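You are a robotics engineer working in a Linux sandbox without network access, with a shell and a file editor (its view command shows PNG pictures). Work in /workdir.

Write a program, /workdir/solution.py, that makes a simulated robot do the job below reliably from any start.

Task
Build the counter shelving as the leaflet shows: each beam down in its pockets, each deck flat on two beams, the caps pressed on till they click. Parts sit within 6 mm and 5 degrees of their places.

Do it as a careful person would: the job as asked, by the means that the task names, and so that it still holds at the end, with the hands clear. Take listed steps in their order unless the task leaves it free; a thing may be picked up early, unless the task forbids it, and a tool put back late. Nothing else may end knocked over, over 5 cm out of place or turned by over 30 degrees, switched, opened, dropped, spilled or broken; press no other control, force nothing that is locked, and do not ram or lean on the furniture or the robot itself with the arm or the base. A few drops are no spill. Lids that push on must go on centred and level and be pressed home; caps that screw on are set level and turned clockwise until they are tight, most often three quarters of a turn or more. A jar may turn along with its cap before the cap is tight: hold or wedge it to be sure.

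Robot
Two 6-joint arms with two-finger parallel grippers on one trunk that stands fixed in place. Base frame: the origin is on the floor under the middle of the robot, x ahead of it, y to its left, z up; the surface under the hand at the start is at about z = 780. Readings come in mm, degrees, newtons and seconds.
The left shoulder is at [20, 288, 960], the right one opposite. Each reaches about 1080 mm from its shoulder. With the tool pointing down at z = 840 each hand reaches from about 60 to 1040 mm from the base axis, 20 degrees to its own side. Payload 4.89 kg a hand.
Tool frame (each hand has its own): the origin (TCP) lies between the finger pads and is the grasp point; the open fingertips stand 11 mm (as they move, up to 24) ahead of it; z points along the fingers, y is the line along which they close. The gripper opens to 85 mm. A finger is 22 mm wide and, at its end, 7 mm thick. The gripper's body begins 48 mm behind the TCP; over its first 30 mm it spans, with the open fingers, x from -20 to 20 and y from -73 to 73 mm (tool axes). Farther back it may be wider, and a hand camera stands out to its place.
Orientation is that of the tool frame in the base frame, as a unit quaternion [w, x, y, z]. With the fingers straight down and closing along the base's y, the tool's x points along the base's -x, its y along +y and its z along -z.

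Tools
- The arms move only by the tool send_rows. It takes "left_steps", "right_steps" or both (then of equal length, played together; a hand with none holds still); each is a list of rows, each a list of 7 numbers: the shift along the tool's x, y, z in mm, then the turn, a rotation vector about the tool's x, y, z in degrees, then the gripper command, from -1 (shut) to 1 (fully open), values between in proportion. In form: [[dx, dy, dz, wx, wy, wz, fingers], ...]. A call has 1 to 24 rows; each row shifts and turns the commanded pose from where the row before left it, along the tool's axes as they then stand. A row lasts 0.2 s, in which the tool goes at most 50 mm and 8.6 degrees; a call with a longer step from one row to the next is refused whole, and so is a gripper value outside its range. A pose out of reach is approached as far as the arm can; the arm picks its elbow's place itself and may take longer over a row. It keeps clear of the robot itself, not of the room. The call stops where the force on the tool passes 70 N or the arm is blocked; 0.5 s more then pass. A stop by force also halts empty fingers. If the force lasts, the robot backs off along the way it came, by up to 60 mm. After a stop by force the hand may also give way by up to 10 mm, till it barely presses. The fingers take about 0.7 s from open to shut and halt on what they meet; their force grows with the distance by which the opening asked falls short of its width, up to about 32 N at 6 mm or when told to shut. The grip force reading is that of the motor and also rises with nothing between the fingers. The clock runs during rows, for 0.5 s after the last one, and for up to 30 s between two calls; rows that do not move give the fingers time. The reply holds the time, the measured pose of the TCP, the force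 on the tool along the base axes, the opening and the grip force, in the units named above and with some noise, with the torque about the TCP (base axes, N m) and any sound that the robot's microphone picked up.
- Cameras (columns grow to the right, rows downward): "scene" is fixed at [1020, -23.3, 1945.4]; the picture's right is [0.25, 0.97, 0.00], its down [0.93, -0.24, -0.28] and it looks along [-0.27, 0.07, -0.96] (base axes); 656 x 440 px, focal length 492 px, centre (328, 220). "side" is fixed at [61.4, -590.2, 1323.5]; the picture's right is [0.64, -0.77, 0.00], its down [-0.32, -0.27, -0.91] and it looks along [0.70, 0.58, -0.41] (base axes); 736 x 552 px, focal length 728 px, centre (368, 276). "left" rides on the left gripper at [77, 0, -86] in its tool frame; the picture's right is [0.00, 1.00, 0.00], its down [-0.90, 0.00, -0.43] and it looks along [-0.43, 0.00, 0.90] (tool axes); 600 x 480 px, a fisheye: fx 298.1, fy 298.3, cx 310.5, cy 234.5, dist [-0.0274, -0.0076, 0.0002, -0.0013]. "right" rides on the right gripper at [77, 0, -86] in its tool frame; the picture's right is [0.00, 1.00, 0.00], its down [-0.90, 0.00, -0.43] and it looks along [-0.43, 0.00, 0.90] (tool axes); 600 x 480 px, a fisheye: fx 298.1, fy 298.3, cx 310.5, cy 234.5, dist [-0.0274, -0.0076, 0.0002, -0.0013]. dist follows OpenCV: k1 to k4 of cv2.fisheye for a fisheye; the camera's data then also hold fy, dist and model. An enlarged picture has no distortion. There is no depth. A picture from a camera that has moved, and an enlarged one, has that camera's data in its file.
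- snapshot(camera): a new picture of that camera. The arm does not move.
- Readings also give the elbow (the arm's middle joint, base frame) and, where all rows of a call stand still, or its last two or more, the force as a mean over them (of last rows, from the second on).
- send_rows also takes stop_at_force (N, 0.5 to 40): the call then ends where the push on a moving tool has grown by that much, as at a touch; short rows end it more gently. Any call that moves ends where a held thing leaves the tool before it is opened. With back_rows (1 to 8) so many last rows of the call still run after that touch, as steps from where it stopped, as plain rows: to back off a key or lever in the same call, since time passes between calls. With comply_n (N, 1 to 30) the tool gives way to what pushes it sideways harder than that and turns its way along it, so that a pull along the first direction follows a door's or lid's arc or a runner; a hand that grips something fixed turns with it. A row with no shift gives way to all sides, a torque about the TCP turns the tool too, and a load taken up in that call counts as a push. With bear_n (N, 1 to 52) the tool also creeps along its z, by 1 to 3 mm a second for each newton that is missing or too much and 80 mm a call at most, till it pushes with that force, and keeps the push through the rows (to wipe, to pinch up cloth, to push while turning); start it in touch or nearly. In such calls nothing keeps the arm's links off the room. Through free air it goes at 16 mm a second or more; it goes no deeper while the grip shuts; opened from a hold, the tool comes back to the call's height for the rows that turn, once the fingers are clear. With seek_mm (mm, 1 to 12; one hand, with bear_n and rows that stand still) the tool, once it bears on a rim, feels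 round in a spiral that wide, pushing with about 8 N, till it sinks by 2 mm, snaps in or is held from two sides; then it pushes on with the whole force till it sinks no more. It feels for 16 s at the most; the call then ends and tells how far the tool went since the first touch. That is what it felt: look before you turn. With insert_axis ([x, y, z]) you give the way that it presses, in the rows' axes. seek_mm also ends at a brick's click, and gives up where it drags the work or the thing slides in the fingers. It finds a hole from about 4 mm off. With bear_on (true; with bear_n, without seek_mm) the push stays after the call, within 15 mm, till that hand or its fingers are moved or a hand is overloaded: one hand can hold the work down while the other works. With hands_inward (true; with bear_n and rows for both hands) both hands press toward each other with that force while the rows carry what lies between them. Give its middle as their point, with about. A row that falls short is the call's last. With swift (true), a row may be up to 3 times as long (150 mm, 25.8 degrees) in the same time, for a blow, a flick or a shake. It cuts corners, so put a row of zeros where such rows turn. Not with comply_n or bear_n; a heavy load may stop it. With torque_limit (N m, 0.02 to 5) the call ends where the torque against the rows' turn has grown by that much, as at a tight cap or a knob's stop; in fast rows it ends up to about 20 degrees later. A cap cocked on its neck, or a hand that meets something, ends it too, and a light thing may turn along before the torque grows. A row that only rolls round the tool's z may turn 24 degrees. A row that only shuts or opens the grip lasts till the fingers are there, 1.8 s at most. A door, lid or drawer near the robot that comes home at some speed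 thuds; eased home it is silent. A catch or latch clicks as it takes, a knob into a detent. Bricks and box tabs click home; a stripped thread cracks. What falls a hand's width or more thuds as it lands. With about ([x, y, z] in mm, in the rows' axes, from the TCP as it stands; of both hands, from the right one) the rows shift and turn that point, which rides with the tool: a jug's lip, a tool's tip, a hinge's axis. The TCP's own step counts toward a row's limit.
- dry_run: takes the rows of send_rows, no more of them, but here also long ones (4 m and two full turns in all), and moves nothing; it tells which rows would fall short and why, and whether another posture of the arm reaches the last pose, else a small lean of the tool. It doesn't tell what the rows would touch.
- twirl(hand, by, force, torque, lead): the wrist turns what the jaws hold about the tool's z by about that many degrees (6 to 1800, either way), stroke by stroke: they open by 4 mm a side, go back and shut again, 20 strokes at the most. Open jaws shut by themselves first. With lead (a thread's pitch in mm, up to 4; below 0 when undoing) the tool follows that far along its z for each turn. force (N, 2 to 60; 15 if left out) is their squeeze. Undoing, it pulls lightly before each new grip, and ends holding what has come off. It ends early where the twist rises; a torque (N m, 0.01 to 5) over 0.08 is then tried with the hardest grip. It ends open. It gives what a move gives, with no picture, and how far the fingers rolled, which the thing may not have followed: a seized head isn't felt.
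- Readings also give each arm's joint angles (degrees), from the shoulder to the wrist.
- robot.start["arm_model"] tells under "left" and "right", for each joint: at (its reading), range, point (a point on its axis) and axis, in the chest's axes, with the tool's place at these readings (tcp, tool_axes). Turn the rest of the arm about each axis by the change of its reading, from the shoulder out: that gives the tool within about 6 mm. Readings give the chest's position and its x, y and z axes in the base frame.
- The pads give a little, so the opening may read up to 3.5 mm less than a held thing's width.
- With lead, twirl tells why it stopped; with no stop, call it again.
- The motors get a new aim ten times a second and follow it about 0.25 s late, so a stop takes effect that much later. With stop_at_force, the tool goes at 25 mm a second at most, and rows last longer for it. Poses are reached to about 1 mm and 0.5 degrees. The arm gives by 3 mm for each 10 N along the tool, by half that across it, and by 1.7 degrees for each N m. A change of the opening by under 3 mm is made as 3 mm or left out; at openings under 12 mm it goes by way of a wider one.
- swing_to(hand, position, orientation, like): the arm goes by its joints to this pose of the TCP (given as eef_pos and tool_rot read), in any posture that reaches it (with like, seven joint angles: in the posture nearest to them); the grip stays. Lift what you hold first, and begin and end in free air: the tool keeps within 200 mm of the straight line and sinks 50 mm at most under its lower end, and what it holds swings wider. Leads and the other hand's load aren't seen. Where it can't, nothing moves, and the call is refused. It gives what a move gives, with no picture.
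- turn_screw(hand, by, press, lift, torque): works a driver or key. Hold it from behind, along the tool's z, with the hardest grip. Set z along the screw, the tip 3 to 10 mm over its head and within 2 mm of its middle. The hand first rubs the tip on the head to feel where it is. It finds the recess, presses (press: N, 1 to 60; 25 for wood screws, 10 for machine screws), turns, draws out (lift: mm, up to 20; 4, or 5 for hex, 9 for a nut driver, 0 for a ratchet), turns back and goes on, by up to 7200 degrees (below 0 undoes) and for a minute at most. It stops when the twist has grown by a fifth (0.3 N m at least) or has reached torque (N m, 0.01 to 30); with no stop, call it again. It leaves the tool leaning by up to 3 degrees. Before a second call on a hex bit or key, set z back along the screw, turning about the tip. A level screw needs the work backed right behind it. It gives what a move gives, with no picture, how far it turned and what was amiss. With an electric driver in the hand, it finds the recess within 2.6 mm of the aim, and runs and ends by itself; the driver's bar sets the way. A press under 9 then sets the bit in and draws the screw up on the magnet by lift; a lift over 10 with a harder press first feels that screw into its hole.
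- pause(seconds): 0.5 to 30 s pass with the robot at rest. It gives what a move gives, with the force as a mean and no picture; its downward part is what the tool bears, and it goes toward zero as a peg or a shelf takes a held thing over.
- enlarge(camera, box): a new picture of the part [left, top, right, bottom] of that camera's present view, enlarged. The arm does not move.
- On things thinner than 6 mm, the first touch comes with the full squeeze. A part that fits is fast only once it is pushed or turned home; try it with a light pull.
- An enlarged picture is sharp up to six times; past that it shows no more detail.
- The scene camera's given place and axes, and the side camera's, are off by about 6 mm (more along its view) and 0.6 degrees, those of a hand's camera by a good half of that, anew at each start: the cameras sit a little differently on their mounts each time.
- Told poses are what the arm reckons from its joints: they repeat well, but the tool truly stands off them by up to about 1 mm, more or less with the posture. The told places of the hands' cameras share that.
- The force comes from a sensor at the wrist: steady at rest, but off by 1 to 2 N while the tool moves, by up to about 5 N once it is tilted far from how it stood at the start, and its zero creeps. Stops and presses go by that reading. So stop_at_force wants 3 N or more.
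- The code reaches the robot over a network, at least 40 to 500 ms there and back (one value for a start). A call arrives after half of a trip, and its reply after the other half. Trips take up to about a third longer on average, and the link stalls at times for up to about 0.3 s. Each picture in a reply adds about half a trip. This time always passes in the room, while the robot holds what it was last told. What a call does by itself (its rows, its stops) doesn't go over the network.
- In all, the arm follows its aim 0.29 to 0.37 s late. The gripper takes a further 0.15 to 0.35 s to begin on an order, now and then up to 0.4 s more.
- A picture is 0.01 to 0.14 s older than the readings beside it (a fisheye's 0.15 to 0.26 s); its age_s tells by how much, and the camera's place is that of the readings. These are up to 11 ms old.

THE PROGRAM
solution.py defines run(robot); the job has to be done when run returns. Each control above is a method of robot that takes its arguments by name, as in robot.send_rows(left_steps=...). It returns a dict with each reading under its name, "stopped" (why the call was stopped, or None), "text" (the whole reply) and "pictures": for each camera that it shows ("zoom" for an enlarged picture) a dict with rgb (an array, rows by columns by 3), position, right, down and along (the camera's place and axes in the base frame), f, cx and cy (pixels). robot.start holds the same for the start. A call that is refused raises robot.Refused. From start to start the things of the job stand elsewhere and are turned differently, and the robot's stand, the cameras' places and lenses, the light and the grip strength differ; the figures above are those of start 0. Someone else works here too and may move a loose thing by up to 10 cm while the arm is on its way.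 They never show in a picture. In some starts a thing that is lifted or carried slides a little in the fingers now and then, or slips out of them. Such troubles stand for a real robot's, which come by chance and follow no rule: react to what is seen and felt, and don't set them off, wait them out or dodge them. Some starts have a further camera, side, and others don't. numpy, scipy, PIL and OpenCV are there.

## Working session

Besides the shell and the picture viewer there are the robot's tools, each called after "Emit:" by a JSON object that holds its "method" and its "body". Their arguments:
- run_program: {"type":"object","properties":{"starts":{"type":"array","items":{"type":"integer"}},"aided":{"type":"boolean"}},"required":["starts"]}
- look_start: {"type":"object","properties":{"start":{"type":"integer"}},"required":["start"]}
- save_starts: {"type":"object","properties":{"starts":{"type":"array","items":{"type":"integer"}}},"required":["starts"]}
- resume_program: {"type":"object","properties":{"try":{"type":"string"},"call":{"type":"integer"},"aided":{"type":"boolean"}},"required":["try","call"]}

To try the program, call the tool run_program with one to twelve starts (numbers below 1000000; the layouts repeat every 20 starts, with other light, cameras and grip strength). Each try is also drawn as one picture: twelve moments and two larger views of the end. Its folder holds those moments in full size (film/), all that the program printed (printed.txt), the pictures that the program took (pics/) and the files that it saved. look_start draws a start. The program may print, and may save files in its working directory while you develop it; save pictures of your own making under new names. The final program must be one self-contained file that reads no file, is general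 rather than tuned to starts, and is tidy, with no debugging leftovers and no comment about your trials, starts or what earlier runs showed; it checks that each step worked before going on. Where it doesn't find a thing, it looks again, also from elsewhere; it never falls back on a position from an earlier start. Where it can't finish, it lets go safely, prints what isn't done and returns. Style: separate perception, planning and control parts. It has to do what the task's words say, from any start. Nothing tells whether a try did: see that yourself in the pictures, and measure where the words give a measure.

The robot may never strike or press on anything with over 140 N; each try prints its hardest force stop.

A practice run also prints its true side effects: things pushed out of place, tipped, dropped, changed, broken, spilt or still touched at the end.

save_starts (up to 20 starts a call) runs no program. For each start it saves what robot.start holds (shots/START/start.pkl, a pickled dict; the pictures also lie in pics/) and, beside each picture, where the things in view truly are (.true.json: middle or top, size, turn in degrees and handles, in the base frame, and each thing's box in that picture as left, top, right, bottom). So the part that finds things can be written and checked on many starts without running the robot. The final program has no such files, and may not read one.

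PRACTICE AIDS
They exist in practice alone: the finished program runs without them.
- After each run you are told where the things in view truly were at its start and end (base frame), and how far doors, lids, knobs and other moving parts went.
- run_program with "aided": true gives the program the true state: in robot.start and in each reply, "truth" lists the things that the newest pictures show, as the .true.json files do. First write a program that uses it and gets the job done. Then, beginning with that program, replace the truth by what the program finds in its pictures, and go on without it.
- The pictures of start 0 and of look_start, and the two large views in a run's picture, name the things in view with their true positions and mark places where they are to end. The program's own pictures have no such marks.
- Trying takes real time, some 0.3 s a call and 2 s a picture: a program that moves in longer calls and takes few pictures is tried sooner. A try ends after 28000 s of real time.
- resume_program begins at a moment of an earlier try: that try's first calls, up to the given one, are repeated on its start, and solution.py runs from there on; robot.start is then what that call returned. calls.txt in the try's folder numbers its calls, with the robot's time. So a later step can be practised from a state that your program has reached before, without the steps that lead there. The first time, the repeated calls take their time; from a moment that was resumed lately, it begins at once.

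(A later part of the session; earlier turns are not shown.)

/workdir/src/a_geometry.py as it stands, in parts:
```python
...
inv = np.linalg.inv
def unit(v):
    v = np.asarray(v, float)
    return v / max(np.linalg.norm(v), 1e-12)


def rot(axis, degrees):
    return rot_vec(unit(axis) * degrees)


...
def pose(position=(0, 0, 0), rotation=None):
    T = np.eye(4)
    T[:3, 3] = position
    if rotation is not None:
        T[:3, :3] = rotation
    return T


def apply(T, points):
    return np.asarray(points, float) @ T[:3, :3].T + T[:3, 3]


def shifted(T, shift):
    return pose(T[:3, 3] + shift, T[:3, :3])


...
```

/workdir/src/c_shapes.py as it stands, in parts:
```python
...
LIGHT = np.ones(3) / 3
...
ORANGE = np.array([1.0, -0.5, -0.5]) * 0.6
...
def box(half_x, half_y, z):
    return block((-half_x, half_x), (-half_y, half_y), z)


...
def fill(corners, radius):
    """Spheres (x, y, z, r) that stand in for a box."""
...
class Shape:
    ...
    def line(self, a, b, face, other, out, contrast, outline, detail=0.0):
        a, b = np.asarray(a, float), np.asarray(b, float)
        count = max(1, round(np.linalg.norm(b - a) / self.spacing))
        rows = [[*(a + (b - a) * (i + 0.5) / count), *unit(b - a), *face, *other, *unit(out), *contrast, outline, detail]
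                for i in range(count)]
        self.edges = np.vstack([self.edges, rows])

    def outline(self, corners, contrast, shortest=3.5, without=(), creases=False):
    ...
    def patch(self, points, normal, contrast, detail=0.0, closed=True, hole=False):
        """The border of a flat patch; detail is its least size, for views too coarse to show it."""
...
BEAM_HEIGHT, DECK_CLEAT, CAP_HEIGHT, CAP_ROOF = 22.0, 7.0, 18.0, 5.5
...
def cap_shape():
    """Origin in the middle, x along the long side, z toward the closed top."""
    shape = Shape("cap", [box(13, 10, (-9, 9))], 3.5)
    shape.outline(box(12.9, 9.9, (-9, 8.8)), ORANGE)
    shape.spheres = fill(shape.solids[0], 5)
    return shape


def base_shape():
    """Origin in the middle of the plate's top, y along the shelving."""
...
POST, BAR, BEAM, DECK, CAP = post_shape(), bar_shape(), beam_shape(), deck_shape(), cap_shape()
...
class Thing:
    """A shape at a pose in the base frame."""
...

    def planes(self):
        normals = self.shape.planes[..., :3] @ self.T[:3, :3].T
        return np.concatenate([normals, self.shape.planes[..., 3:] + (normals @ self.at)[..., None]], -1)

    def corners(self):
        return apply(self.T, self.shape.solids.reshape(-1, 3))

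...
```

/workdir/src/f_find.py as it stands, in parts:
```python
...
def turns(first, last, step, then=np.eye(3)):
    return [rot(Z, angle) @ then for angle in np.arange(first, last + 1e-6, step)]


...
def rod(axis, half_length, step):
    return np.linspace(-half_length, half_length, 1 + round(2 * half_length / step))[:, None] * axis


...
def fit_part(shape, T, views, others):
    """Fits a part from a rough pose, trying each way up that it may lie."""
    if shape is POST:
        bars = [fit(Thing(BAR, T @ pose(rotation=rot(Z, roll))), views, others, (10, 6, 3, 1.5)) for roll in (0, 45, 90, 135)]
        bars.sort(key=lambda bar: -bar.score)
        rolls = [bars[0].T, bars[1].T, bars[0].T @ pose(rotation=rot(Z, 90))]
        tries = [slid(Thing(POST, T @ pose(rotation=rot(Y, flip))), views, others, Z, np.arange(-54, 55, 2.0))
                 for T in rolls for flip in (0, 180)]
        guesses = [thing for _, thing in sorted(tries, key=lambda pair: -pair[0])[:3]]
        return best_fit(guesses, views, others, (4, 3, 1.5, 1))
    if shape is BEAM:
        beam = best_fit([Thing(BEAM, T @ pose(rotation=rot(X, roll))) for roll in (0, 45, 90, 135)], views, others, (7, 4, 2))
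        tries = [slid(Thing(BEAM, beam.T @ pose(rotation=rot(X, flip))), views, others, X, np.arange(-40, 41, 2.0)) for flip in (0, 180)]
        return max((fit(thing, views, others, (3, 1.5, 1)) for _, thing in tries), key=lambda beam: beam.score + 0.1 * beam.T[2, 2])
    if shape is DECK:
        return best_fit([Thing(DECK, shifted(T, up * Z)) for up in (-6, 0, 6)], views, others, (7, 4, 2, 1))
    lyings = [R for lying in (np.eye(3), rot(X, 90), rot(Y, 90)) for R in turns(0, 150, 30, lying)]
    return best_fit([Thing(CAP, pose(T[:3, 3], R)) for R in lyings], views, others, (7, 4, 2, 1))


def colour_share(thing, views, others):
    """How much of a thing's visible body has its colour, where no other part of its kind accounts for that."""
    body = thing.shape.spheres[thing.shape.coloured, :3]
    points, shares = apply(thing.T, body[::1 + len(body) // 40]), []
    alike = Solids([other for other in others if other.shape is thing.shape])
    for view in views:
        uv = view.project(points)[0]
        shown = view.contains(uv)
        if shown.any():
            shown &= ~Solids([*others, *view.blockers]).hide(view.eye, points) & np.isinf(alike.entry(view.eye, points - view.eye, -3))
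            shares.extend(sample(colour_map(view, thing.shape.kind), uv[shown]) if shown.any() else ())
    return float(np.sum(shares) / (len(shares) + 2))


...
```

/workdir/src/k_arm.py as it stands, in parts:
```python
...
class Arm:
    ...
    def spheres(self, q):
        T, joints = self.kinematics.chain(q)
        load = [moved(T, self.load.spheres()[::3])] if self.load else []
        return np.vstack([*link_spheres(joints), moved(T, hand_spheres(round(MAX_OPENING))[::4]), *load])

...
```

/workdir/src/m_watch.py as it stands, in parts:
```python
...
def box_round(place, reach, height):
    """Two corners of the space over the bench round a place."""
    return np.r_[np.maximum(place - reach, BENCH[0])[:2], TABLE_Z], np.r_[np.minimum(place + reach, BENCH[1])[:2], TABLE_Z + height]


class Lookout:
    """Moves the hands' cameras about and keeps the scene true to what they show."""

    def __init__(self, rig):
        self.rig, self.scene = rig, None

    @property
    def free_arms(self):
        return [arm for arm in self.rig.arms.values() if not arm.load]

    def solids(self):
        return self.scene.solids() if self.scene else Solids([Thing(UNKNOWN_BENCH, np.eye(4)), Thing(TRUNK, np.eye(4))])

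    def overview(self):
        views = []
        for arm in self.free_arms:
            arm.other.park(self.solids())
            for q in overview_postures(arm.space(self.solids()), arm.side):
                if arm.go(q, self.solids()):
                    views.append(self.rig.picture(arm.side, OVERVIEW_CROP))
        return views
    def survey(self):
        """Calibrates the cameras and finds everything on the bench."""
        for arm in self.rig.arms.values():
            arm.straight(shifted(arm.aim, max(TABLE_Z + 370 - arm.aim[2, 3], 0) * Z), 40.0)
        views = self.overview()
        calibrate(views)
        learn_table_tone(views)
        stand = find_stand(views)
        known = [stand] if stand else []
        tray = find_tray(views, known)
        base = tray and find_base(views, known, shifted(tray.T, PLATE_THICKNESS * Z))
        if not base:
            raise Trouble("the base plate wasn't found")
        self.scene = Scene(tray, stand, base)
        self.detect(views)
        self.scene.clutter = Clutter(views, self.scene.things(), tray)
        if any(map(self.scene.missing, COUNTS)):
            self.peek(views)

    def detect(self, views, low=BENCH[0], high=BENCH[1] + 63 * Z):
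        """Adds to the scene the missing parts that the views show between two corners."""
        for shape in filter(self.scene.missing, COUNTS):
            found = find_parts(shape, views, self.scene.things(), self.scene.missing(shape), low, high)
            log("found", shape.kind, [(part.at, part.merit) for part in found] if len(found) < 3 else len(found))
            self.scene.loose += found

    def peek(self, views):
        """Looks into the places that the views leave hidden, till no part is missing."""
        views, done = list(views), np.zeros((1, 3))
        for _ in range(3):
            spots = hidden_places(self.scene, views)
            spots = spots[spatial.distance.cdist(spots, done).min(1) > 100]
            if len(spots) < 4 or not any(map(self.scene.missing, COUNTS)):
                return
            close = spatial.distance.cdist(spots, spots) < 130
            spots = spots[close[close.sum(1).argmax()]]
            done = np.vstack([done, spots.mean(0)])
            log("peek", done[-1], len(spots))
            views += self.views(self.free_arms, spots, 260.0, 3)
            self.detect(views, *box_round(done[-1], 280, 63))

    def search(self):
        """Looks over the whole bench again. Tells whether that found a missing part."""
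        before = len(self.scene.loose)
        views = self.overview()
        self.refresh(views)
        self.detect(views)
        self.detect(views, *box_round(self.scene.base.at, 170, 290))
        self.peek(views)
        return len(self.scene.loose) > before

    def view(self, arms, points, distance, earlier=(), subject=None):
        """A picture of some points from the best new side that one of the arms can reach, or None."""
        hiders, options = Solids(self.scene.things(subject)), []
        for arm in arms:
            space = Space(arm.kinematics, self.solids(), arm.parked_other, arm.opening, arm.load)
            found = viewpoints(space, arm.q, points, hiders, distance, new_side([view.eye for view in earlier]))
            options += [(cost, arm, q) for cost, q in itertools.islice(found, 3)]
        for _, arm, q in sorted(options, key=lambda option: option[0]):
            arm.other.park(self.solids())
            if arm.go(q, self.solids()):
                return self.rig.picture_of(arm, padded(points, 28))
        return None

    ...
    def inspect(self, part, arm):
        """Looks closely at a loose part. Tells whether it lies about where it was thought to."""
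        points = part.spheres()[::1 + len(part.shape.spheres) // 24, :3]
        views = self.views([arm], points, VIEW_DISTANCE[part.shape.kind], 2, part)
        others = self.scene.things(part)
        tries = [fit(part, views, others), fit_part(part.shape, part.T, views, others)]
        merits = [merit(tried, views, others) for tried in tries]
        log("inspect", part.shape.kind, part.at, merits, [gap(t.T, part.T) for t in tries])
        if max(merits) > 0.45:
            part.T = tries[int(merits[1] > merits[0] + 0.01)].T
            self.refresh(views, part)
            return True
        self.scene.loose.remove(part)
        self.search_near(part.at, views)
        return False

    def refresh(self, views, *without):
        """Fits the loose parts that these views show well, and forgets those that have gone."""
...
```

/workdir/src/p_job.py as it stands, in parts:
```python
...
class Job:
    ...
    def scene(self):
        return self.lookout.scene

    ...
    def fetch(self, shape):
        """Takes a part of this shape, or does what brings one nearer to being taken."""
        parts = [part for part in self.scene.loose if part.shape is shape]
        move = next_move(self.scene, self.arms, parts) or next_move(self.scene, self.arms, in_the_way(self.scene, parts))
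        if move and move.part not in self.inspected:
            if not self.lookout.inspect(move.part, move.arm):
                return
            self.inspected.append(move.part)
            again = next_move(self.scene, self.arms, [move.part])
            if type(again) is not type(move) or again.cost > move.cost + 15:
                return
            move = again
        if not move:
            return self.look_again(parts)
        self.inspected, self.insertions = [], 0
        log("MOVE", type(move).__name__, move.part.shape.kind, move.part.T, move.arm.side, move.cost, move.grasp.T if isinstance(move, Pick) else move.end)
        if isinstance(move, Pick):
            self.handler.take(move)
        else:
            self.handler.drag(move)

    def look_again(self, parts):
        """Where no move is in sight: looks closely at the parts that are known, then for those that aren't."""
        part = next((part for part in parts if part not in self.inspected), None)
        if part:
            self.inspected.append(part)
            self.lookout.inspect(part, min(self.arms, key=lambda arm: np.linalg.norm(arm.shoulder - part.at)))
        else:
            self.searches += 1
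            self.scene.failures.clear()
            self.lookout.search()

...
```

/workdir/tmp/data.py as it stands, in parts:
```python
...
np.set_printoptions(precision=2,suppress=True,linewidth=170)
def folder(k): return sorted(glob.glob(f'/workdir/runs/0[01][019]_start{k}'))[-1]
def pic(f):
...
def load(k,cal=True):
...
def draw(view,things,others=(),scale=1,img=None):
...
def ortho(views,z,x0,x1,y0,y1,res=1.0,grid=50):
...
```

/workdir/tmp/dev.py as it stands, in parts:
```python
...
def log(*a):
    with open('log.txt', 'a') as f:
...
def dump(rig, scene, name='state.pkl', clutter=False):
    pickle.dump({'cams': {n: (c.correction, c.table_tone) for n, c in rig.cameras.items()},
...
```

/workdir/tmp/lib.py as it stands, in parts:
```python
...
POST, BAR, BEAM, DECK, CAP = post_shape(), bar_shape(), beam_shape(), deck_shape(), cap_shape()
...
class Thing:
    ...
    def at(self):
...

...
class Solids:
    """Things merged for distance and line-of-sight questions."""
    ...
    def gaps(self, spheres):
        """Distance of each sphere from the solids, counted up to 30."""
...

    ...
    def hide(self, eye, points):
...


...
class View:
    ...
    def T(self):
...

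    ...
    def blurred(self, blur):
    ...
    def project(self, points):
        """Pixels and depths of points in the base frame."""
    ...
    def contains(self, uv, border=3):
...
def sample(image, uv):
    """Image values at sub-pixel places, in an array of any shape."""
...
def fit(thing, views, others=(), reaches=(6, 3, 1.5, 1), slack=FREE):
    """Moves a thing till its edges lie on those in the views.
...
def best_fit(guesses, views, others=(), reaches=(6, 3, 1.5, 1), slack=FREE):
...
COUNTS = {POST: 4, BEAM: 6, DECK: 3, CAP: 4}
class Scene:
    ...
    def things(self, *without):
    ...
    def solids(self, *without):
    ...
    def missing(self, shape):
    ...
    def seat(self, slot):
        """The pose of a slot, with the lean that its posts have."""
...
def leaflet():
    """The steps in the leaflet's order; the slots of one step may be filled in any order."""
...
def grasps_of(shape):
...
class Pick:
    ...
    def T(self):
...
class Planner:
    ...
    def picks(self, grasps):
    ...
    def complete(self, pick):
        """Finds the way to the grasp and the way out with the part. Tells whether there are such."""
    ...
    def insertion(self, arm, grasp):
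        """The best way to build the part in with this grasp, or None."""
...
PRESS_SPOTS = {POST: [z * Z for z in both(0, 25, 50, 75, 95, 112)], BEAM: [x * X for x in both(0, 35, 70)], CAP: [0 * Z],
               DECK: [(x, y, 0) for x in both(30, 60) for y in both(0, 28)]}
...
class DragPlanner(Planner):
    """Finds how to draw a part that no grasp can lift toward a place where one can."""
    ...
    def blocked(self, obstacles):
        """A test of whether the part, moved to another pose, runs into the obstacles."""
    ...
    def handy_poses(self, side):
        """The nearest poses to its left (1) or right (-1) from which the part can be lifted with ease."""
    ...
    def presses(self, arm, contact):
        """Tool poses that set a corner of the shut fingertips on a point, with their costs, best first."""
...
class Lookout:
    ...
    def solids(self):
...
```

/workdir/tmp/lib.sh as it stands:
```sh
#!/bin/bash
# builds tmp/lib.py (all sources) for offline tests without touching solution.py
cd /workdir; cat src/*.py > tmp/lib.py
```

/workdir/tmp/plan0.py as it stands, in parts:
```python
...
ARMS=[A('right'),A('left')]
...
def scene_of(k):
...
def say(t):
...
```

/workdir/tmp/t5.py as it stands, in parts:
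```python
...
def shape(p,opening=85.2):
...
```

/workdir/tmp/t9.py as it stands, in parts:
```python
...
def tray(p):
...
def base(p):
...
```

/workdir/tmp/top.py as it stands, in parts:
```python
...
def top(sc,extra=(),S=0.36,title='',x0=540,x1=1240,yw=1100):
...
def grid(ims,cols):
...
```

```bash
kill -- -$(cat /tmp/bash_jobs.1000/e63ddc0c0c8e/pid); cd /workdir/tmp; export OMP_NUM_THREADS=1; cat > t23.py <<'E'
from top import *
ims=[]
for k in KS:
    if k==14: continue
    sc=scene_of(k); views,truth,cams=load(k)
    caps=[x for x in truth if x['name'].endswith('cap')]
    print(k,[(int(x['centre'][2]),[int(v) for v in x['size']]) if 'size' in x else x for x in caps][:4] if k<2 else [int(x['centre'][2]) for x in caps])
    for t in sc.loose:
        if t.shape is CAP and t.T[2,2]<.95 and len(ims)<32:
            vs=[v for v in views if v.contains(v.project(t.at[None])[0],25)[0] and not Solids(v.blockers+[sc.stand]).hide(v.eye,t.at[None])[0]]
            vs.sort(key=lambda v:np.linalg.norm(v.eye-t.at))
            for v in vs[:2]:
                u=v.project(t.at[None])[0][0].astype(int); im=cv2.resize(v.rgb[u[1]-24:u[1]+24,u[0]-24:u[0]+24,::-1],(144,144),interpolation=cv2.INTER_CUBIC); cv2.putText(im,f'{k} {t.T[2,2]:.1f}',(2,12),0,.45,(255,0,0),1); ims.append(im)
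cv2.imwrite('m1.png',grid(ims,8))
E
python3 t23.py
```

```text
Traceback (most recent call last):
  File "/workdir/tmp/t23.py", line 5, in <module>
    sc=scene_of(k); views,truth,cams=load(k)
                                     ~~~~^^^
  File "/workdir/tmp/data.py", line 13, in load
    meta=pickle.load(open(d+'/survey.pkl','rb'))
                     ~~~~^^^^^^^^^^^^^^^^^^^^^^
FileNotFoundError: [Errno 2] No such file or directory: '/workdir/runs/011_start0/survey.pkl'
```

View /workdir/tmp/m1.png

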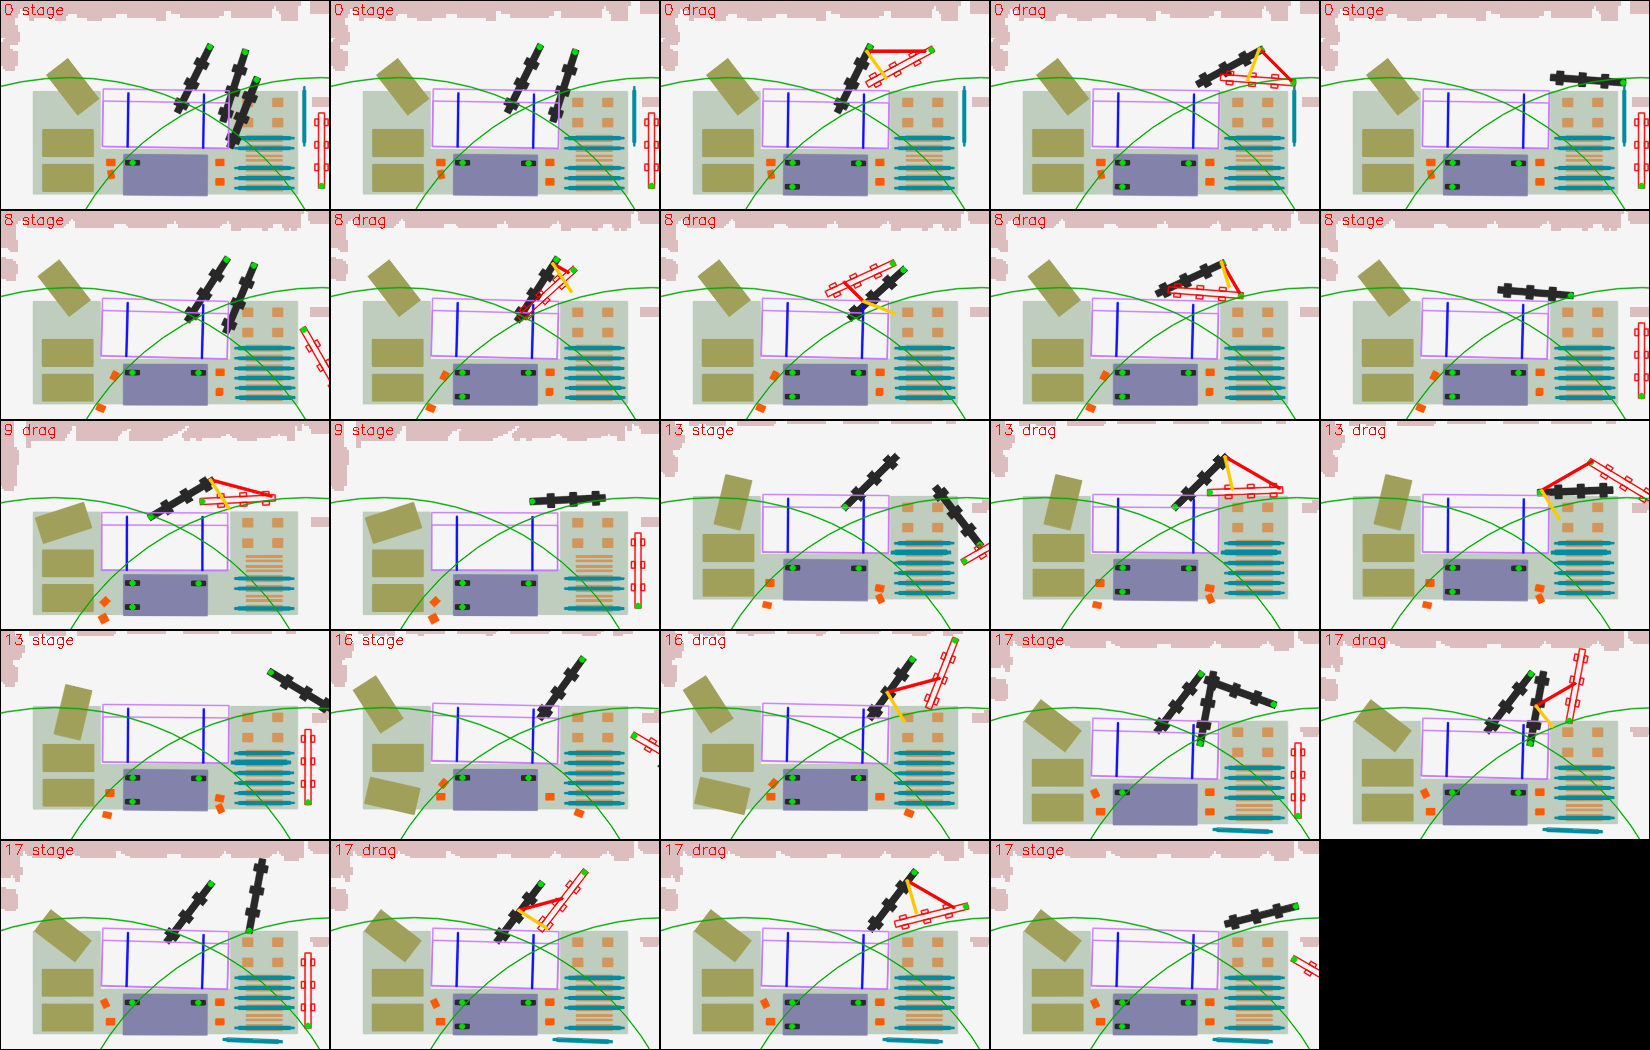

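```bash
cd /workdir/tmp; export OMP_NUM_THREADS=1; sed -i "s#runs/0\[01\]\[019\]_start{k}'))\[-1\]#runs/0[01][09]_start{k}/survey.pkl'))[-1][:-11]#" data.py; python3 t23.py
```

```text
0 [(797, [26, 20, 18]), (797, [26, 20, 18]), (797, [26, 20, 18])]
1 [(793, [26, 20, 18]), (797, [26, 20, 18]), (797, [26, 20, 18])]
2 [797, 789, 797]
3 [794, 797, 797]
4 [797, 797, 797]
5 [797, 797, 797]
6 [793, 797, 797]
7 [790, 797, 797]
8 [789, 797, 797]
9 [793, 797, 797]
10 [797, 790, 797]
11 [797, 797, 797]
12 [789, 797, 797]
13 [790, 797, 797]
15 [797, 797, 797]
16 [797, 797, 797]
17 [797, 797, 797]
18 [797, 793, 797]
19 [790, 797, 797, 797]
```

View /workdir/tmp/m1.png

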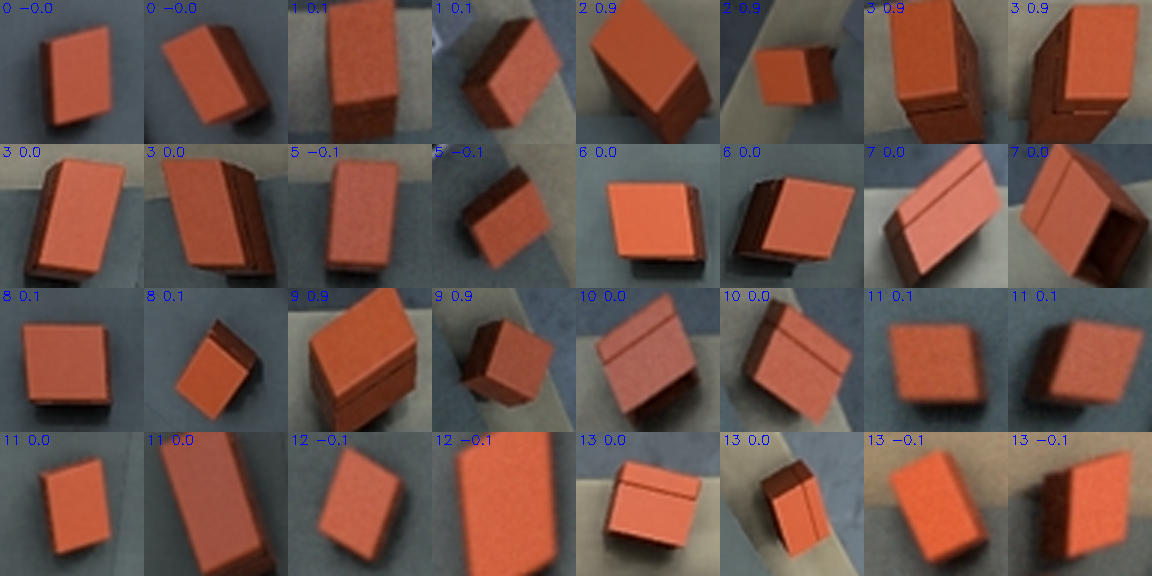

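```bash
cd /workdir; python3 - <<'E'
p='src/c_shapes.py'; s=open(p).read()
s=s.replace('''    shape.outline(box(12.9, 9.9, (-9, 8.8)), ORANGE)
''','''    shape.outline(box(12.9, 9.9, (-9, 8.8)), ORANGE)
    shape.patch(box(10.3, 7.3, (-9, -9))[[1, 3, 7, 5]], -Z, LIGHT, 4.0, hole=True)
    for s, up in itertools.product((-1, 1), repeat=2):
        z = CAP_HEIGHT / 2 - CAP_ROOF + 0.45 * up
        shape.line((-11, 10 * s, z), (11, 10 * s, z), s * Y, s * Y, -up * Z, LIGHT, False, 1.8)
''')
s=s.replace('''    """Origin in the middle, x along the long side, z toward the closed top."""''','''    """Origin in the middle, x along the long side, z toward the closed top. A seam runs round under its roof."""''')
s=s.replace('''    def planes(self):
        normals = self.shape''','''    @property
    def surplus(self):
        """By how many the edge points that were found outnumber those that were missed."""
        return self.support * (2 - 1 / max(self.score, 0.01))

    def planes(self):
        normals = self.shape''')
open(p,'w').write(s)
p='src/f_find.py'; s=open(p).read()
s=s.replace('''    return best_fit([Thing(CAP, pose(T[:3, 3], R)) for R in lyings], views, others, (7, 4, 2, 1))
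''','''    cap = best_fit([Thing(CAP, pose(T[:3, 3], R)) for R in lyings], views, others, (7, 4, 2, 1))
    return way_up(cap, views, others)


def way_up(cap, views, others):
    """Tells from its seam and its opening which of a cap's four long faces is the top."""
    tries = [fit(Thing(CAP, cap.T @ pose(rotation=rot(X, roll))), views, others, (3, 1.5, 1)) for roll in (0, 90, 180, 270)]
    return max(tries, key=lambda cap: cap.surplus + 3 * cap.T[2, 2])
''')
open(p,'w').write(s)
p='src/m_watch.py'; s=open(p).read()
s=s.replace('''        tries = [fit(part, views, others), fit_part(part.shape, part.T, views, others)]
''','''        tries = [fit(part, views, others), fit_part(part.shape, part.T, views, others)]
        tries = [way_up(tried, views, others) if part.shape is CAP else tried for tried in tries]
''')
open(p,'w').write(s)
E
cd tmp; cat > t23.py <<'E'
from top import *
def job(k):
    sc=scene_of(k); views,truth,cams=load(k); out=[]
    for t in sc.loose:
        if t.shape is CAP:
            c=fit_part(CAP,t.T,views,sc.things(t))
            tr=[fit(Thing(CAP, c.T @ pose(rotation=rot(X, roll))), views, sc.things(t), (3, 1.5, 1)) for roll in (90, 180, 270)]
            out.append(f'z{c.at[2]:.0f} up{c.T[2,2]:.1f} s{c.score:.2f} {c.surplus:.0f}/{max(x.surplus for x in tr):.0f}'); t.T=c.T
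        if t.shape is BEAM and t.T[2,2]<-.7: t.T=t.T@pose(rotation=rot(X,180))
    W=pickle.load(open(f'cal/w{k}.pkl','rb'))[:3]+[(t.shape.kind,t.T,t.score) for t in sc.loose if t.score<1]
    pickle.dump(W,open(f'cal/w{k}.pkl','wb'))
    return f'{k} '+' | '.join(out)
from multiprocessing import Pool
for m in Pool(2).imap(job,[k for k in KS if k!=14]): print(m)
E
export OMP_NUM_THREADS=1; python3 t23.py; (python3 plan2.py | sed 's/np.float64//g' > plan2.txt 2>&1 &) 
```

```text
0 z798 up1.0 s0.76 135/95 | z798 up1.0 s0.76 135/100 | z798 up1.0 s0.77 157/120 | z798 up1.0 s0.79 167/115
1 z798 up1.0 s0.75 114/90 | z789 up1.0 s0.69 65/65 | z797 up1.0 s0.78 136/110 | z794 up1.0 s0.76 130/115
2 z797 up1.0 s0.74 104/86 | z788 up1.0 s0.73 105/88 | z794 up0.9 s0.75 104/87 | z796 up1.0 s0.73 84/62
3 z797 up1.0 s0.80 125/88 | z798 up1.0 s0.77 105/84 | z795 up0.9 s0.81 146/121 | z798 up1.0 s0.76 104/93
4 z798 up1.0 s0.71 80/74 | z798 up1.0 s0.73 133/106 | z798 up1.0 s0.75 149/111
5 z798 up1.0 s0.76 138/99 | z798 up1.0 s0.75 146/114 | z798 up1.0 s0.71 116/72 | z798 up1.0 s0.72 109/93
6 z800 up1.0 s0.70 103/90 | z793 up0.9 s0.62 59/49 | z801 up-0.1 s0.68 84/83 | z797 up1.0 s0.72 70/68
7 z798 up1.0 s0.76 145/97 | z798 up1.0 s0.80 154/98 | z798 up1.0 s0.76 155/116 | z791 up0.0 s0.75 119/118
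8 z798 up1.0 s0.56 35/35 | z797 up1.0 s0.61 65/35 | z789 up1.0 s0.59 39/24 | z797 up0.1 s0.69 77/72
9 z798 up1.0 s0.79 160/145 | z793 up0.9 s0.73 121/112
10 z797 up1.0 s0.73 100/70 | z797 up1.0 s0.82 154/124 | z798 up1.0 s0.72 97/55 | z790 up-0.0 s0.69 88/86
11 z800 up1.0 s0.67 92/66 | z798 up1.0 s0.72 98/97 | z799 up1.0 s0.74 138/136 | z799 up1.0 s0.74 128/112
12 z799 up1.0 s0.68 96/97 | z791 up1.0 s0.62 51/32
13 z798 up1.0 s0.67 104/67 | z799 up1.0 s0.71 133/114 | z792 up-0.0 s0.70 106/107 | z798 up1.0 s0.70 98/94
15 z798 up1.0 s0.73 118/103 | z797 up1.0 s0.79 135/98 | z797 up1.0 s0.77 152/104 | z793 up0.9 s0.70 75/68
16 z797 up1.0 s0.80 190/144 | z798 up1.0 s0.78 165/113 | z789 up1.0 s0.72 101/69 | z797 up1.0 s0.83 193/155
17 z797 up1.0 s0.74 103/90 | z798 up1.0 s0.77 134/109 | z798 up1.0 s0.79 140/121 | z798 up1.0 s0.70 112/78
18 z796 up1.0 s0.74 88/85 | z798 up1.0 s0.71 99/91 | z797 up1.0 s0.76 140/88 | z793 up1.0 s0.74 106/106
19 z797 up1.0 s0.72 105/63 | z797 up1.0 s0.73 101/66 | z790 up0.1 s0.65 75/74 | z797 up1.0 s0.74 123/76
```

```bash
cd /workdir/tmp; export OMP_NUM_THREADS=1; cat > t24.py <<'E'
from top import *
ims=[]
for k in (7,13,19,6):
    sc=scene_of(k); views,truth,cams=load(k)
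    for t in sc.loose:
        if t.shape is CAP and t.T[2,2]<.5:
            vs=[v for v in views if v.contains(v.project(t.at[None])[0],35)[0] and not Solids(v.blockers+[sc.stand]).hide(v.eye,t.at[None])[0]]
            vs.sort(key=lambda v:np.linalg.norm(v.eye-t.at))
            for v in vs[:2]:
                u=v.project(t.at[None])[0][0].astype(int)*3; ims.append(draw(v,[t],scale=3)[u[1]-99:u[1]+99,u[0]-99:u[0]+99])
a=grid(ims,8); o=[]
for k in (4,9,12):
    sc=scene_of(k); views,truth,cams=load(k); x,y=sc.tray.at[:2].round(); print(k,[(t.shape.kind,t.at.round()) for t in sc.loose if t.shape in(CAP,DECK)],[(t['name'][-4:],t['centre']) for t in truth if t['name'][-3:] in('cap','eck')])
    o.append(ortho(views,800,x-140,x+340,y-528,y+528,2.0,0))
b=np.hstack(o); cv2.imwrite('m1.png',np.vstack([a[:,:b.shape[1]],b[:,:a.shape[1]]]))
E
python3 t24.py
```

```text
4 [('deck', array([928., 444., 792.])), ('deck', array([765., 374., 796.])), ('cap', array([ 636., -132.,  798.])), ('cap', array([651., 246., 798.])), ('cap', array([700., 231., 798.]))] [('deck', [649.0, 375.0, 806.0]), ('deck', [765.0, 375.0, 806.0]), ('deck', [928.0, 444.0, 803.0]), (' cap', [651.0, 246.0, 797.0]), (' cap', [700.0, 232.0, 797.0]), (' cap', [635.0, -132.0, 797.0])]
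9 [('deck', array([899., 389., 794.])), ('deck', array([764., 374., 795.])), ('deck', array([648., 374., 795.])), ('cap', array([636., 250., 798.])), ('cap', array([580., 255., 793.]))] [('deck', [649.0, 375.0, 806.0]), ('deck', [765.0, 375.0, 806.0]), ('deck', [900.0, 390.0, 806.0]), (' cap', [580.0, 255.0, 793.0]), (' cap', [637.0, 251.0, 797.0]), (' cap', [635.0, -130.0, 797.0])]
12 [('deck', array([923., 358., 791.])), ('deck', array([660., 258., 795.])), ('deck', array([766., 274., 795.])), ('cap', array([639., 126., 799.])), ('cap', array([582., 128., 791.]))] [('deck', [659.0, 259.0, 806.0]), ('deck', [765.0, 275.0, 806.0]), ('deck', [922.0, 360.0, 803.0]), (' cap', [580.0, 128.0, 789.0]), (' cap', [638.0, 127.0, 797.0]), (' cap', [633.0, -234.0, 797.0])]
```

View /workdir/tmp/m1.png

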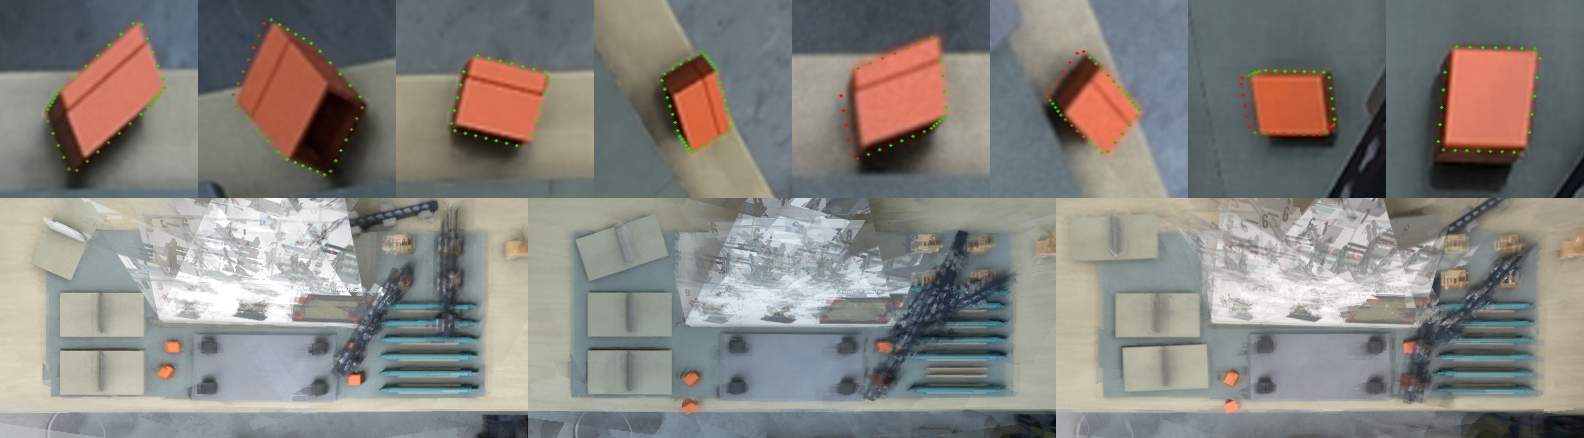

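```bash
cd /workdir; sed -i 's/-up \* Z, LIGHT, False, 1.8)/-up * Z, LIGHT, False, 2.8)/' src/c_shapes.py; python3 - <<'E'
p='src/m_watch.py'; s=open(p).read()
s=s.replace('''        if any(map(self.scene.missing, COUNTS)):
            self.peek(views)
''','''        self.peek(views, POST)
''')
s=s.replace('''    def peek(self, views):
        """Looks into the places that the views leave hidden, till no part is missing."""''','''    def peek(self, views, shape):
        """Looks into the places that the views leave hidden, while a part of this shape is missing."""''')
s=s.replace("if len(spots) < 4 or not any(map(self.scene.missing, COUNTS)):","if len(spots) < 4 or not self.scene.missing(shape):")
i=s.index('    def search(self)'); j=s.index('    def view(')
s=s[:i]+'''    def search(self, shape):
        """Looks over the whole bench again."""
        views = self.overview()
        self.refresh(views)
        self.detect(views)
        self.detect(views, *box_round(self.scene.base.at, 170, 290))
        self.peek(views, shape)

'''+s[j:]
open(p,'w').write(s)
p='src/p_job.py'; s=open(p).read()
s=s.replace("self.look_again(parts)","self.look_again(shape, parts)").replace("def look_again(self, parts)","def look_again(self, shape, parts)").replace("self.lookout.search()","self.lookout.search(shape)")
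open(p,'w').write(s)
E
cd tmp; export OMP_NUM_THREADS=1; cat plan2.txt; python3 t23.py | grep -e up0.[0-5] -e up-
```

```text
7 z798 up1.0 s0.76 144/100 | z798 up1.0 s0.80 153/94 | z798 up1.0 s0.76 155/117 | z791 up-0.0 s0.75 123/115
8 z796 up1.0 s0.59 33/32 | z798 up1.0 s0.61 65/32 | z789 up1.0 s0.59 39/24 | z797 up-0.1 s0.69 81/87
10 z797 up1.0 s0.73 100/70 | z797 up1.0 s0.82 156/123 | z798 up1.0 s0.71 96/49 | z790 up-0.0 s0.70 90/86
13 z798 up1.0 s0.67 104/67 | z799 up1.0 s0.71 135/110 | z792 up-0.0 s0.70 106/106 | z798 up1.0 s0.71 98/94
19 z797 up1.0 s0.71 103/51 | z797 up1.0 s0.73 101/67 | z790 up0.1 s0.64 77/75 | z797 up1.0 s0.73 123/76
```

```bash
cd /workdir; python3 - <<'E'
p='src/c_shapes.py'; s=open(p).read()
i=s.index("    shape.patch(box(10.3, 7.3"); j=s.index("    shape.spheres = fill(shape.solids[0], 5)")
s=s[:i]+s[j:]
s=s.replace(" A seam runs round under its roof.","")
i=s.index("    @property\n    def surplus"); j=s.index("    def planes(self):\n        normals = self.shape")
s=s[:i]+s[j:]
open(p,'w').write(s)
p='src/f_find.py'; s=open(p).read()
i=s.index('def way_up('); j=s.index('def colour_share(')
s=s[:i]+'''def cap_marks(cap, view):
    """How clearly a view shows the seam under a cap's roof, and its dark opening, where this pose has them."""
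    def light(y, z):
        return math.log(sample(view.blurred(0.7), view.project(apply(cap.T, rod(X, 8, 2) + (0, y, z)))[0]).mean())

    sight = unit(apply(inv(cap.T), view.eye))
    side, level = math.copysign(10, sight[1]), CAP_HEIGHT / 2 - CAP_ROOF
    seam = max(min(light(side, z - 1.7), light(side, z + 1.7)) - light(side, z) for z in level + np.linspace(-1.5, 1.5, 9))
    opening = min(light(-8.5, -9), light(8.5, -9)) - min(light(y, -9) for y in (-4, 0, 4))
    return (abs(sight[1]) > 0.35) * abs(sight[1]) * np.clip(seam - 0.025, -0.025, 0.06) \\
        + (sight[2] < -0.35) * abs(sight[2]) * np.clip(0.3 * (opening - 0.2), -0.04, 0.06)


def way_up(cap, views, others):
    """Tells which of a cap's four long faces is its top."""
    views = [view for view in views if view.contains(view.project(cap.corners())[0]).all()
             and not Solids([*others, *view.blockers]).hide(view.eye, cap.corners()[None, :].mean(1) + 6 * Z).any()]
    tries = [Thing(CAP, cap.T @ pose(rotation=rot(X, roll))) for roll in (0, 90, 180, 270)]
    best = max(tries, key=lambda tried: sum(cap_marks(tried, view) for view in views) + 0.015 * tried.T[2, 2])
    return fit(best, views, others, (3, 1.5, 1)) if views else cap


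'''.replace("cap.corners()[None, :].mean(1) + 6 * Z","cap.at[None] + 6 * Z")+s[j:]
s=s.replace('''    views = [view for view in views if view.contains(view.project(cap.corners())''','''    clear = [view for view in views if view.contains(view.project(cap.corners())''').replace("for view in views) + 0.015","for view in clear) + 0.015").replace("(3, 1.5, 1)) if views else cap","(3, 1.5, 1))")
open(p,'w').write(s)
E
cd tmp; export OMP_NUM_THREADS=1; python3 - <<'E'
s=open('t23.py').read()
s=s.replace("            tr=[fit(Thing(CAP, c.T @ pose(rotation=rot(X, roll))), views, sc.things(t), (3, 1.5, 1)) for roll in (90, 180, 270)]","            cl=[v for v in views if v.contains(v.project(c.corners())[0]).all() and not Solids([*sc.things(t), *v.blockers]).hide(v.eye, c.at[None] + 6 * Z).any()]; tr=[100*sum(cap_marks(Thing(CAP, c.T @ pose(rotation=rot(X, roll))),v) for v in cl) for roll in (0,90, 180, 270)]")
s=s.replace("s{c.score:.2f} {c.surplus:.0f}/{max(x.surplus for x in tr):.0f}","{tr[0]:.0f}/{max(tr[1:]):.0f}")
open('t23.py','w').write(s)
E
python3 t23.py; cat plan2.txt
```

```text
0 z798 up1.0 0/-15 | z798 up1.0 -1/-13 | z798 up1.0 0/-15 | z797 up-0.0 -2/-8
1 z798 up1.0 -1/-11 | z789 up1.0 -4/-9 | z797 up1.0 -7/-11 | z794 up1.0 -0/-6
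2 z797 up1.0 -1/-12 | z788 up1.0 -1/-10 | z794 up0.9 1/-8 | z796 up1.0 -2/-11
3 z797 up1.0 -1/-13 | z798 up1.0 -8/-13 | z795 up0.1 -2/-5 | z798 up1.0 1/-13
4 z798 up1.0 -1/-10 | z798 up1.0 -9/-16 | z798 up1.0 0/-13
5 z798 up1.0 -1/-12 | z798 up1.0 0/-14 | z798 up1.0 1/-13 | z798 up1.0 -4/-14
6 z800 up1.0 -1/-11 | z793 up0.9 -2/-9 | z799 up1.0 0/-14 | z797 up1.0 -0/-12
7 z798 up1.0 -1/-13 | z798 up1.0 -1/-13 | z798 up1.0 0/-13 | z791 up-0.0 20/3
8 z796 up1.0 -1/-11 | z798 up1.0 0/-14 | z789 up1.0 -1/-9 | z796 up1.0 -8/-16
9 z798 up1.0 -7/-16 | z793 up0.9 4/-7
10 z797 up1.0 0/-8 | z797 up1.0 -6/-15 | z798 up1.0 -1/-12 | z790 up-0.0 21/-1
11 z800 up1.0 0/-14 | z798 up1.0 -1/-11 | z799 up1.0 -5/-13 | z799 up1.0 -1/-11
12 z798 up0.1 -3/-8 | z791 up1.0 -3/-4
13 z798 up1.0 -1/-16 | z799 up1.0 0/-15 | z792 up-0.0 15/-1 | z798 up1.0 -6/-14
15 z798 up1.0 0/-11 | z797 up1.0 0/-7 | z797 up1.0 -5/-14 | z793 up0.9 2/-6
16 z797 up1.0 0/-15 | z798 up1.0 -1/-14 | z789 up1.0 -1/-6 | z797 up1.0 -9/-16
17 z797 up1.0 -1/-13 | z798 up1.0 -1/-12 | z798 up1.0 -6/-14 | z797 up1.0 0/-15
18 z796 up1.0 -1/-11 | z798 up1.0 -1/-11 | z797 up1.0 0/-14 | z793 up1.0 -5/-11
19 z797 up1.0 0/-15 | z797 up1.0 -1/-11 | z790 up0.1 18/-0 | z797 up1.0 0/-15
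```

```bash
cd /workdir; python3 - <<'E'
p='src/f_find.py'; s=open(p).read()
i=s.index('    tries = [Thing(CAP, cap.T @ pose(rotation=rot(X, roll)))'); j=s.index('def colour_share(')
s=s[:i]+'''    tries = [Thing(CAP, cap.T @ pose(rotation=rot(X, roll))) for roll in (0, 90, 180, 270)]
    marks, best = max(((sum(cap_marks(tried, view) for view in clear), tried) for tried in tries), key=lambda pair: pair[0])
    guesses = [best] if marks > 0.025 or best.T[2, 2] > 0.8 else [Thing(CAP, pose(cap.at, R)) for R in turns(0, 165, 15)]
    return best_fit(guesses, views, others, (5, 3, 1.5, 1))


'''+s[j:]
s=s.replace('''"""Tells which of a cap's four long faces is its top."""''','''"""Tells which of a cap's four long faces is its top. It stands upright unless its marks show otherwise."""''')
open(p,'w').write(s)
E
sleep 420; cat tmp/plan2.txt; pgrep -f plan2.py | wc -l
```

```text
3
```

```bash
cd /workdir; cat tmp/plan2.txt; pgrep -af plan2.py; uptime
```

```text
== 0 missing [0, 0, 0, 0] beams [] caps []
 br5 br12 dl5 br10 br11 dl5 br12 br13 dl5 cr3 cr3 STUCK cap ['[700 281 798] az-96 el86 roll4', '[660 281 798] az-85 el86 roll0']  131s
== 1 missing [0, 0, 0, 0] beams [] caps []
 br10 br15 dl5 br12 br13 dl5 br13 br15 dl5 cl2 cr3 cr5 cr5  110s
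== 2 missing [0, 0, 0, 0] beams [(0.9)] caps [(0.9)]
 br13 br14 dl5 br12 br16 dl5 DRAG beam br2 br8 dl5 cl2 cr3 cl3 cr5  108s
== 3 missing [0, 0, 0, 0] beams [] caps [(0.1)]
 br10 br14 dl5 br11 br10 dl5 br13 br15 dl6 cl3 cr2 cr3 cl7  100s
== 4 missing [0, 0, 1, 1] beams [] caps []
 br14 br14 dl5 br11 br13 dl5 br13 br17 STUCK deck []  52s
== 5 missing [0, 0, 0, 0] beams [] caps []
 br14 br14 dl5 br11 br11 dl5 br10 br13 STUCK deck ['[957 402 791] az-7 el87 roll3']  67s
== 6 missing [0, 0, 0, 0] beams [] caps [(0.9)]
 br10 br13 dl5 br11 br11 dl5 br7 br11 dl5 cl2 cr2 cl2 cr3  72s
== 7 missing [0, 0, 0, 0] beams [(0.9), (0.2), (0.9)] caps [(-0.0)]
 br8 br14 dl5 br12 br19 dl5 br21 br4F dl5 cl2 cr3 cr3 cr8  58s
== 8 missing [0, 0, 0, 0] beams [] caps []
 br10 br10 dl5 br9 br10 dl5 br10 br6 dl5 cr3 cr3 cl5 cl5  83s
== 9 missing [0, 3, 0, 2] beams [] caps [(0.9)]
 br11 br12 dl5 br13 STUCK beam []  23s
== 10 missing [0, 1, 0, 0] beams [] caps [(-0.0)]
 br13 br13 dl5 br10 br11 dl5 br13 STUCK beam []  44s
== 11 missing [0, 0, 0, 0] beams [(-0.3), (-0.6)] caps []
 bl-12F br15 dl5 br14 br14 dl5 DRAG beam br-10F br17 dl5 cr3 cl3 cl3 cr8  65s
== 12 missing [0, 0, 0, 2] beams [] caps [(0.1)]
 br6 br12 dl5 br11 br15 dl5 br15 br16 dl5 cr3 STAGE cap 50 up 0.1>0.0 cl7 STUCK cap []  65s
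== 13 missing [0, 0, 0, 0] beams [] caps [(-0.0)]
 br14 br15 dl5 br13 br17 dl5 br14 br16 DRAG deck dl5 cl2 cr3 cr3 cr6  58s
== 15 missing [0, 0, 0, 0] beams [] caps [(0.9)]
 br15 br16 dl5 br12 br13 dl5 br13 br13 dl5 cr3 cr3 cl5 cl2  66s
== 16 missing [0, 0, 0, 0] beams [] caps []
 br15 br16 dl5 br12 br13 dl5 br13 br13 DRAG deck dl5 cr3 cl5 cl4 cr5  58s
== 17 missing [0, 0, 0, 0] beams [] caps []
 br5 br16 dl5 br15 br17 dl5 br15 br17 dl5 cl2 cr3 cl3 cr3  73s
== 18 missing [0, 0, 0, 0] beams [] caps []
 br17 br18 dl5 br17 br18 dl5 br23 br17 dl7 cl2 cr3 cl3 cr3  79s
== 19 missing [0, 0, 0, 0] beams [(0.2)] caps [(0.1)]
 br16 br16 dl5 br15 br23 dl5 DRAG beam br-5F br2 dl5 cr3 cr3 cl3 cr6  67s
 00:55:05 up  5:03,  0 users,  load average: 0.00, 0.18, 0.81
```

```bash
cd /workdir/tmp; export OMP_NUM_THREADS=1; cat > t22.py <<'E'
from top import *
def prep(k,n,keep):
    sc=scene_of(k); sc.loose=[t for t in sc.loose if keep(t)]
    for s in [s for st in leaflet() for s in st][:n]: sc.built[s]=Thing(s.shape,sc.seat(s))
    return sc
sc=prep(0,13,lambda t:t.shape is CAP); 
for p in sc.loose:
    pl=DragPlanner(sc,p,ARMS); pk=pl.picks(grasps_of(CAP)); print(say(p),len(pk),[(x.arm.side[0],round(x.cost),pl.complete(x),x.back is not None,bool(pl.insertion(x.arm,x.grasp))) for x in pk[:5]])
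a=top(sc,S=.5)[0]
sc=prep(5,12,lambda t:t.shape is DECK and t.at[0]>900); p=sc.loose[0]; pl=DragPlanner(sc,p,ARMS)
print(len(pl.picks(grasps_of(DECK))),[len(pl.handy_poses(s)) for s in(1,-1)],[len(pl.presses(ARMS[1],apply(p.T,s)+4*Z)) for s in PRESS_SPOTS[DECK]])
b=pl.blocked(pl.fixed); print([b(shifted(p.T,-d*X)) for d in(5,10,20,40,60)], pl.fixed.gaps(p.spheres()).min())
cv2.imwrite('m1.png',np.hstack([a,top(sc,S=.5)[0]]))
E
python3 t22.py
```

```text
[700 281 798] az-109 el86 roll4 3 [('r', 10, False, False, True), ('l', 10, False, False, True), ('r', 10, False, False, True)]
[635 -82 798] az-72 el89 roll0 30 [('r', 0, True, True, True), ('l', 0, False, False, True), ('r', 1, True, True, True), ('l', 1, False, False, True), ('r', 1, True, True, True)]
[700 -82 798] az89 el89 roll1 18 [('r', 0, True, True, True), ('l', 0, False, False, True), ('r', 1, True, True, True), ('l', 1, False, False, True), ('r', 1, True, True, True)]
[660 281 797] az101 el-0 roll0 6 [('l', 8, True, True, False), ('l', 17, True, True, False), ('r', 24, False, False, False), ('l', 24, False, False, False), ('r', 24, False, False, False)]
48 [20, 20] [69, 67, 65, 66, 71, 66, 141, 142, 143, 149, 160, 164]
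[np.False_, np.False_, np.False_, np.False_, np.False_] 1.7188438331202116
```

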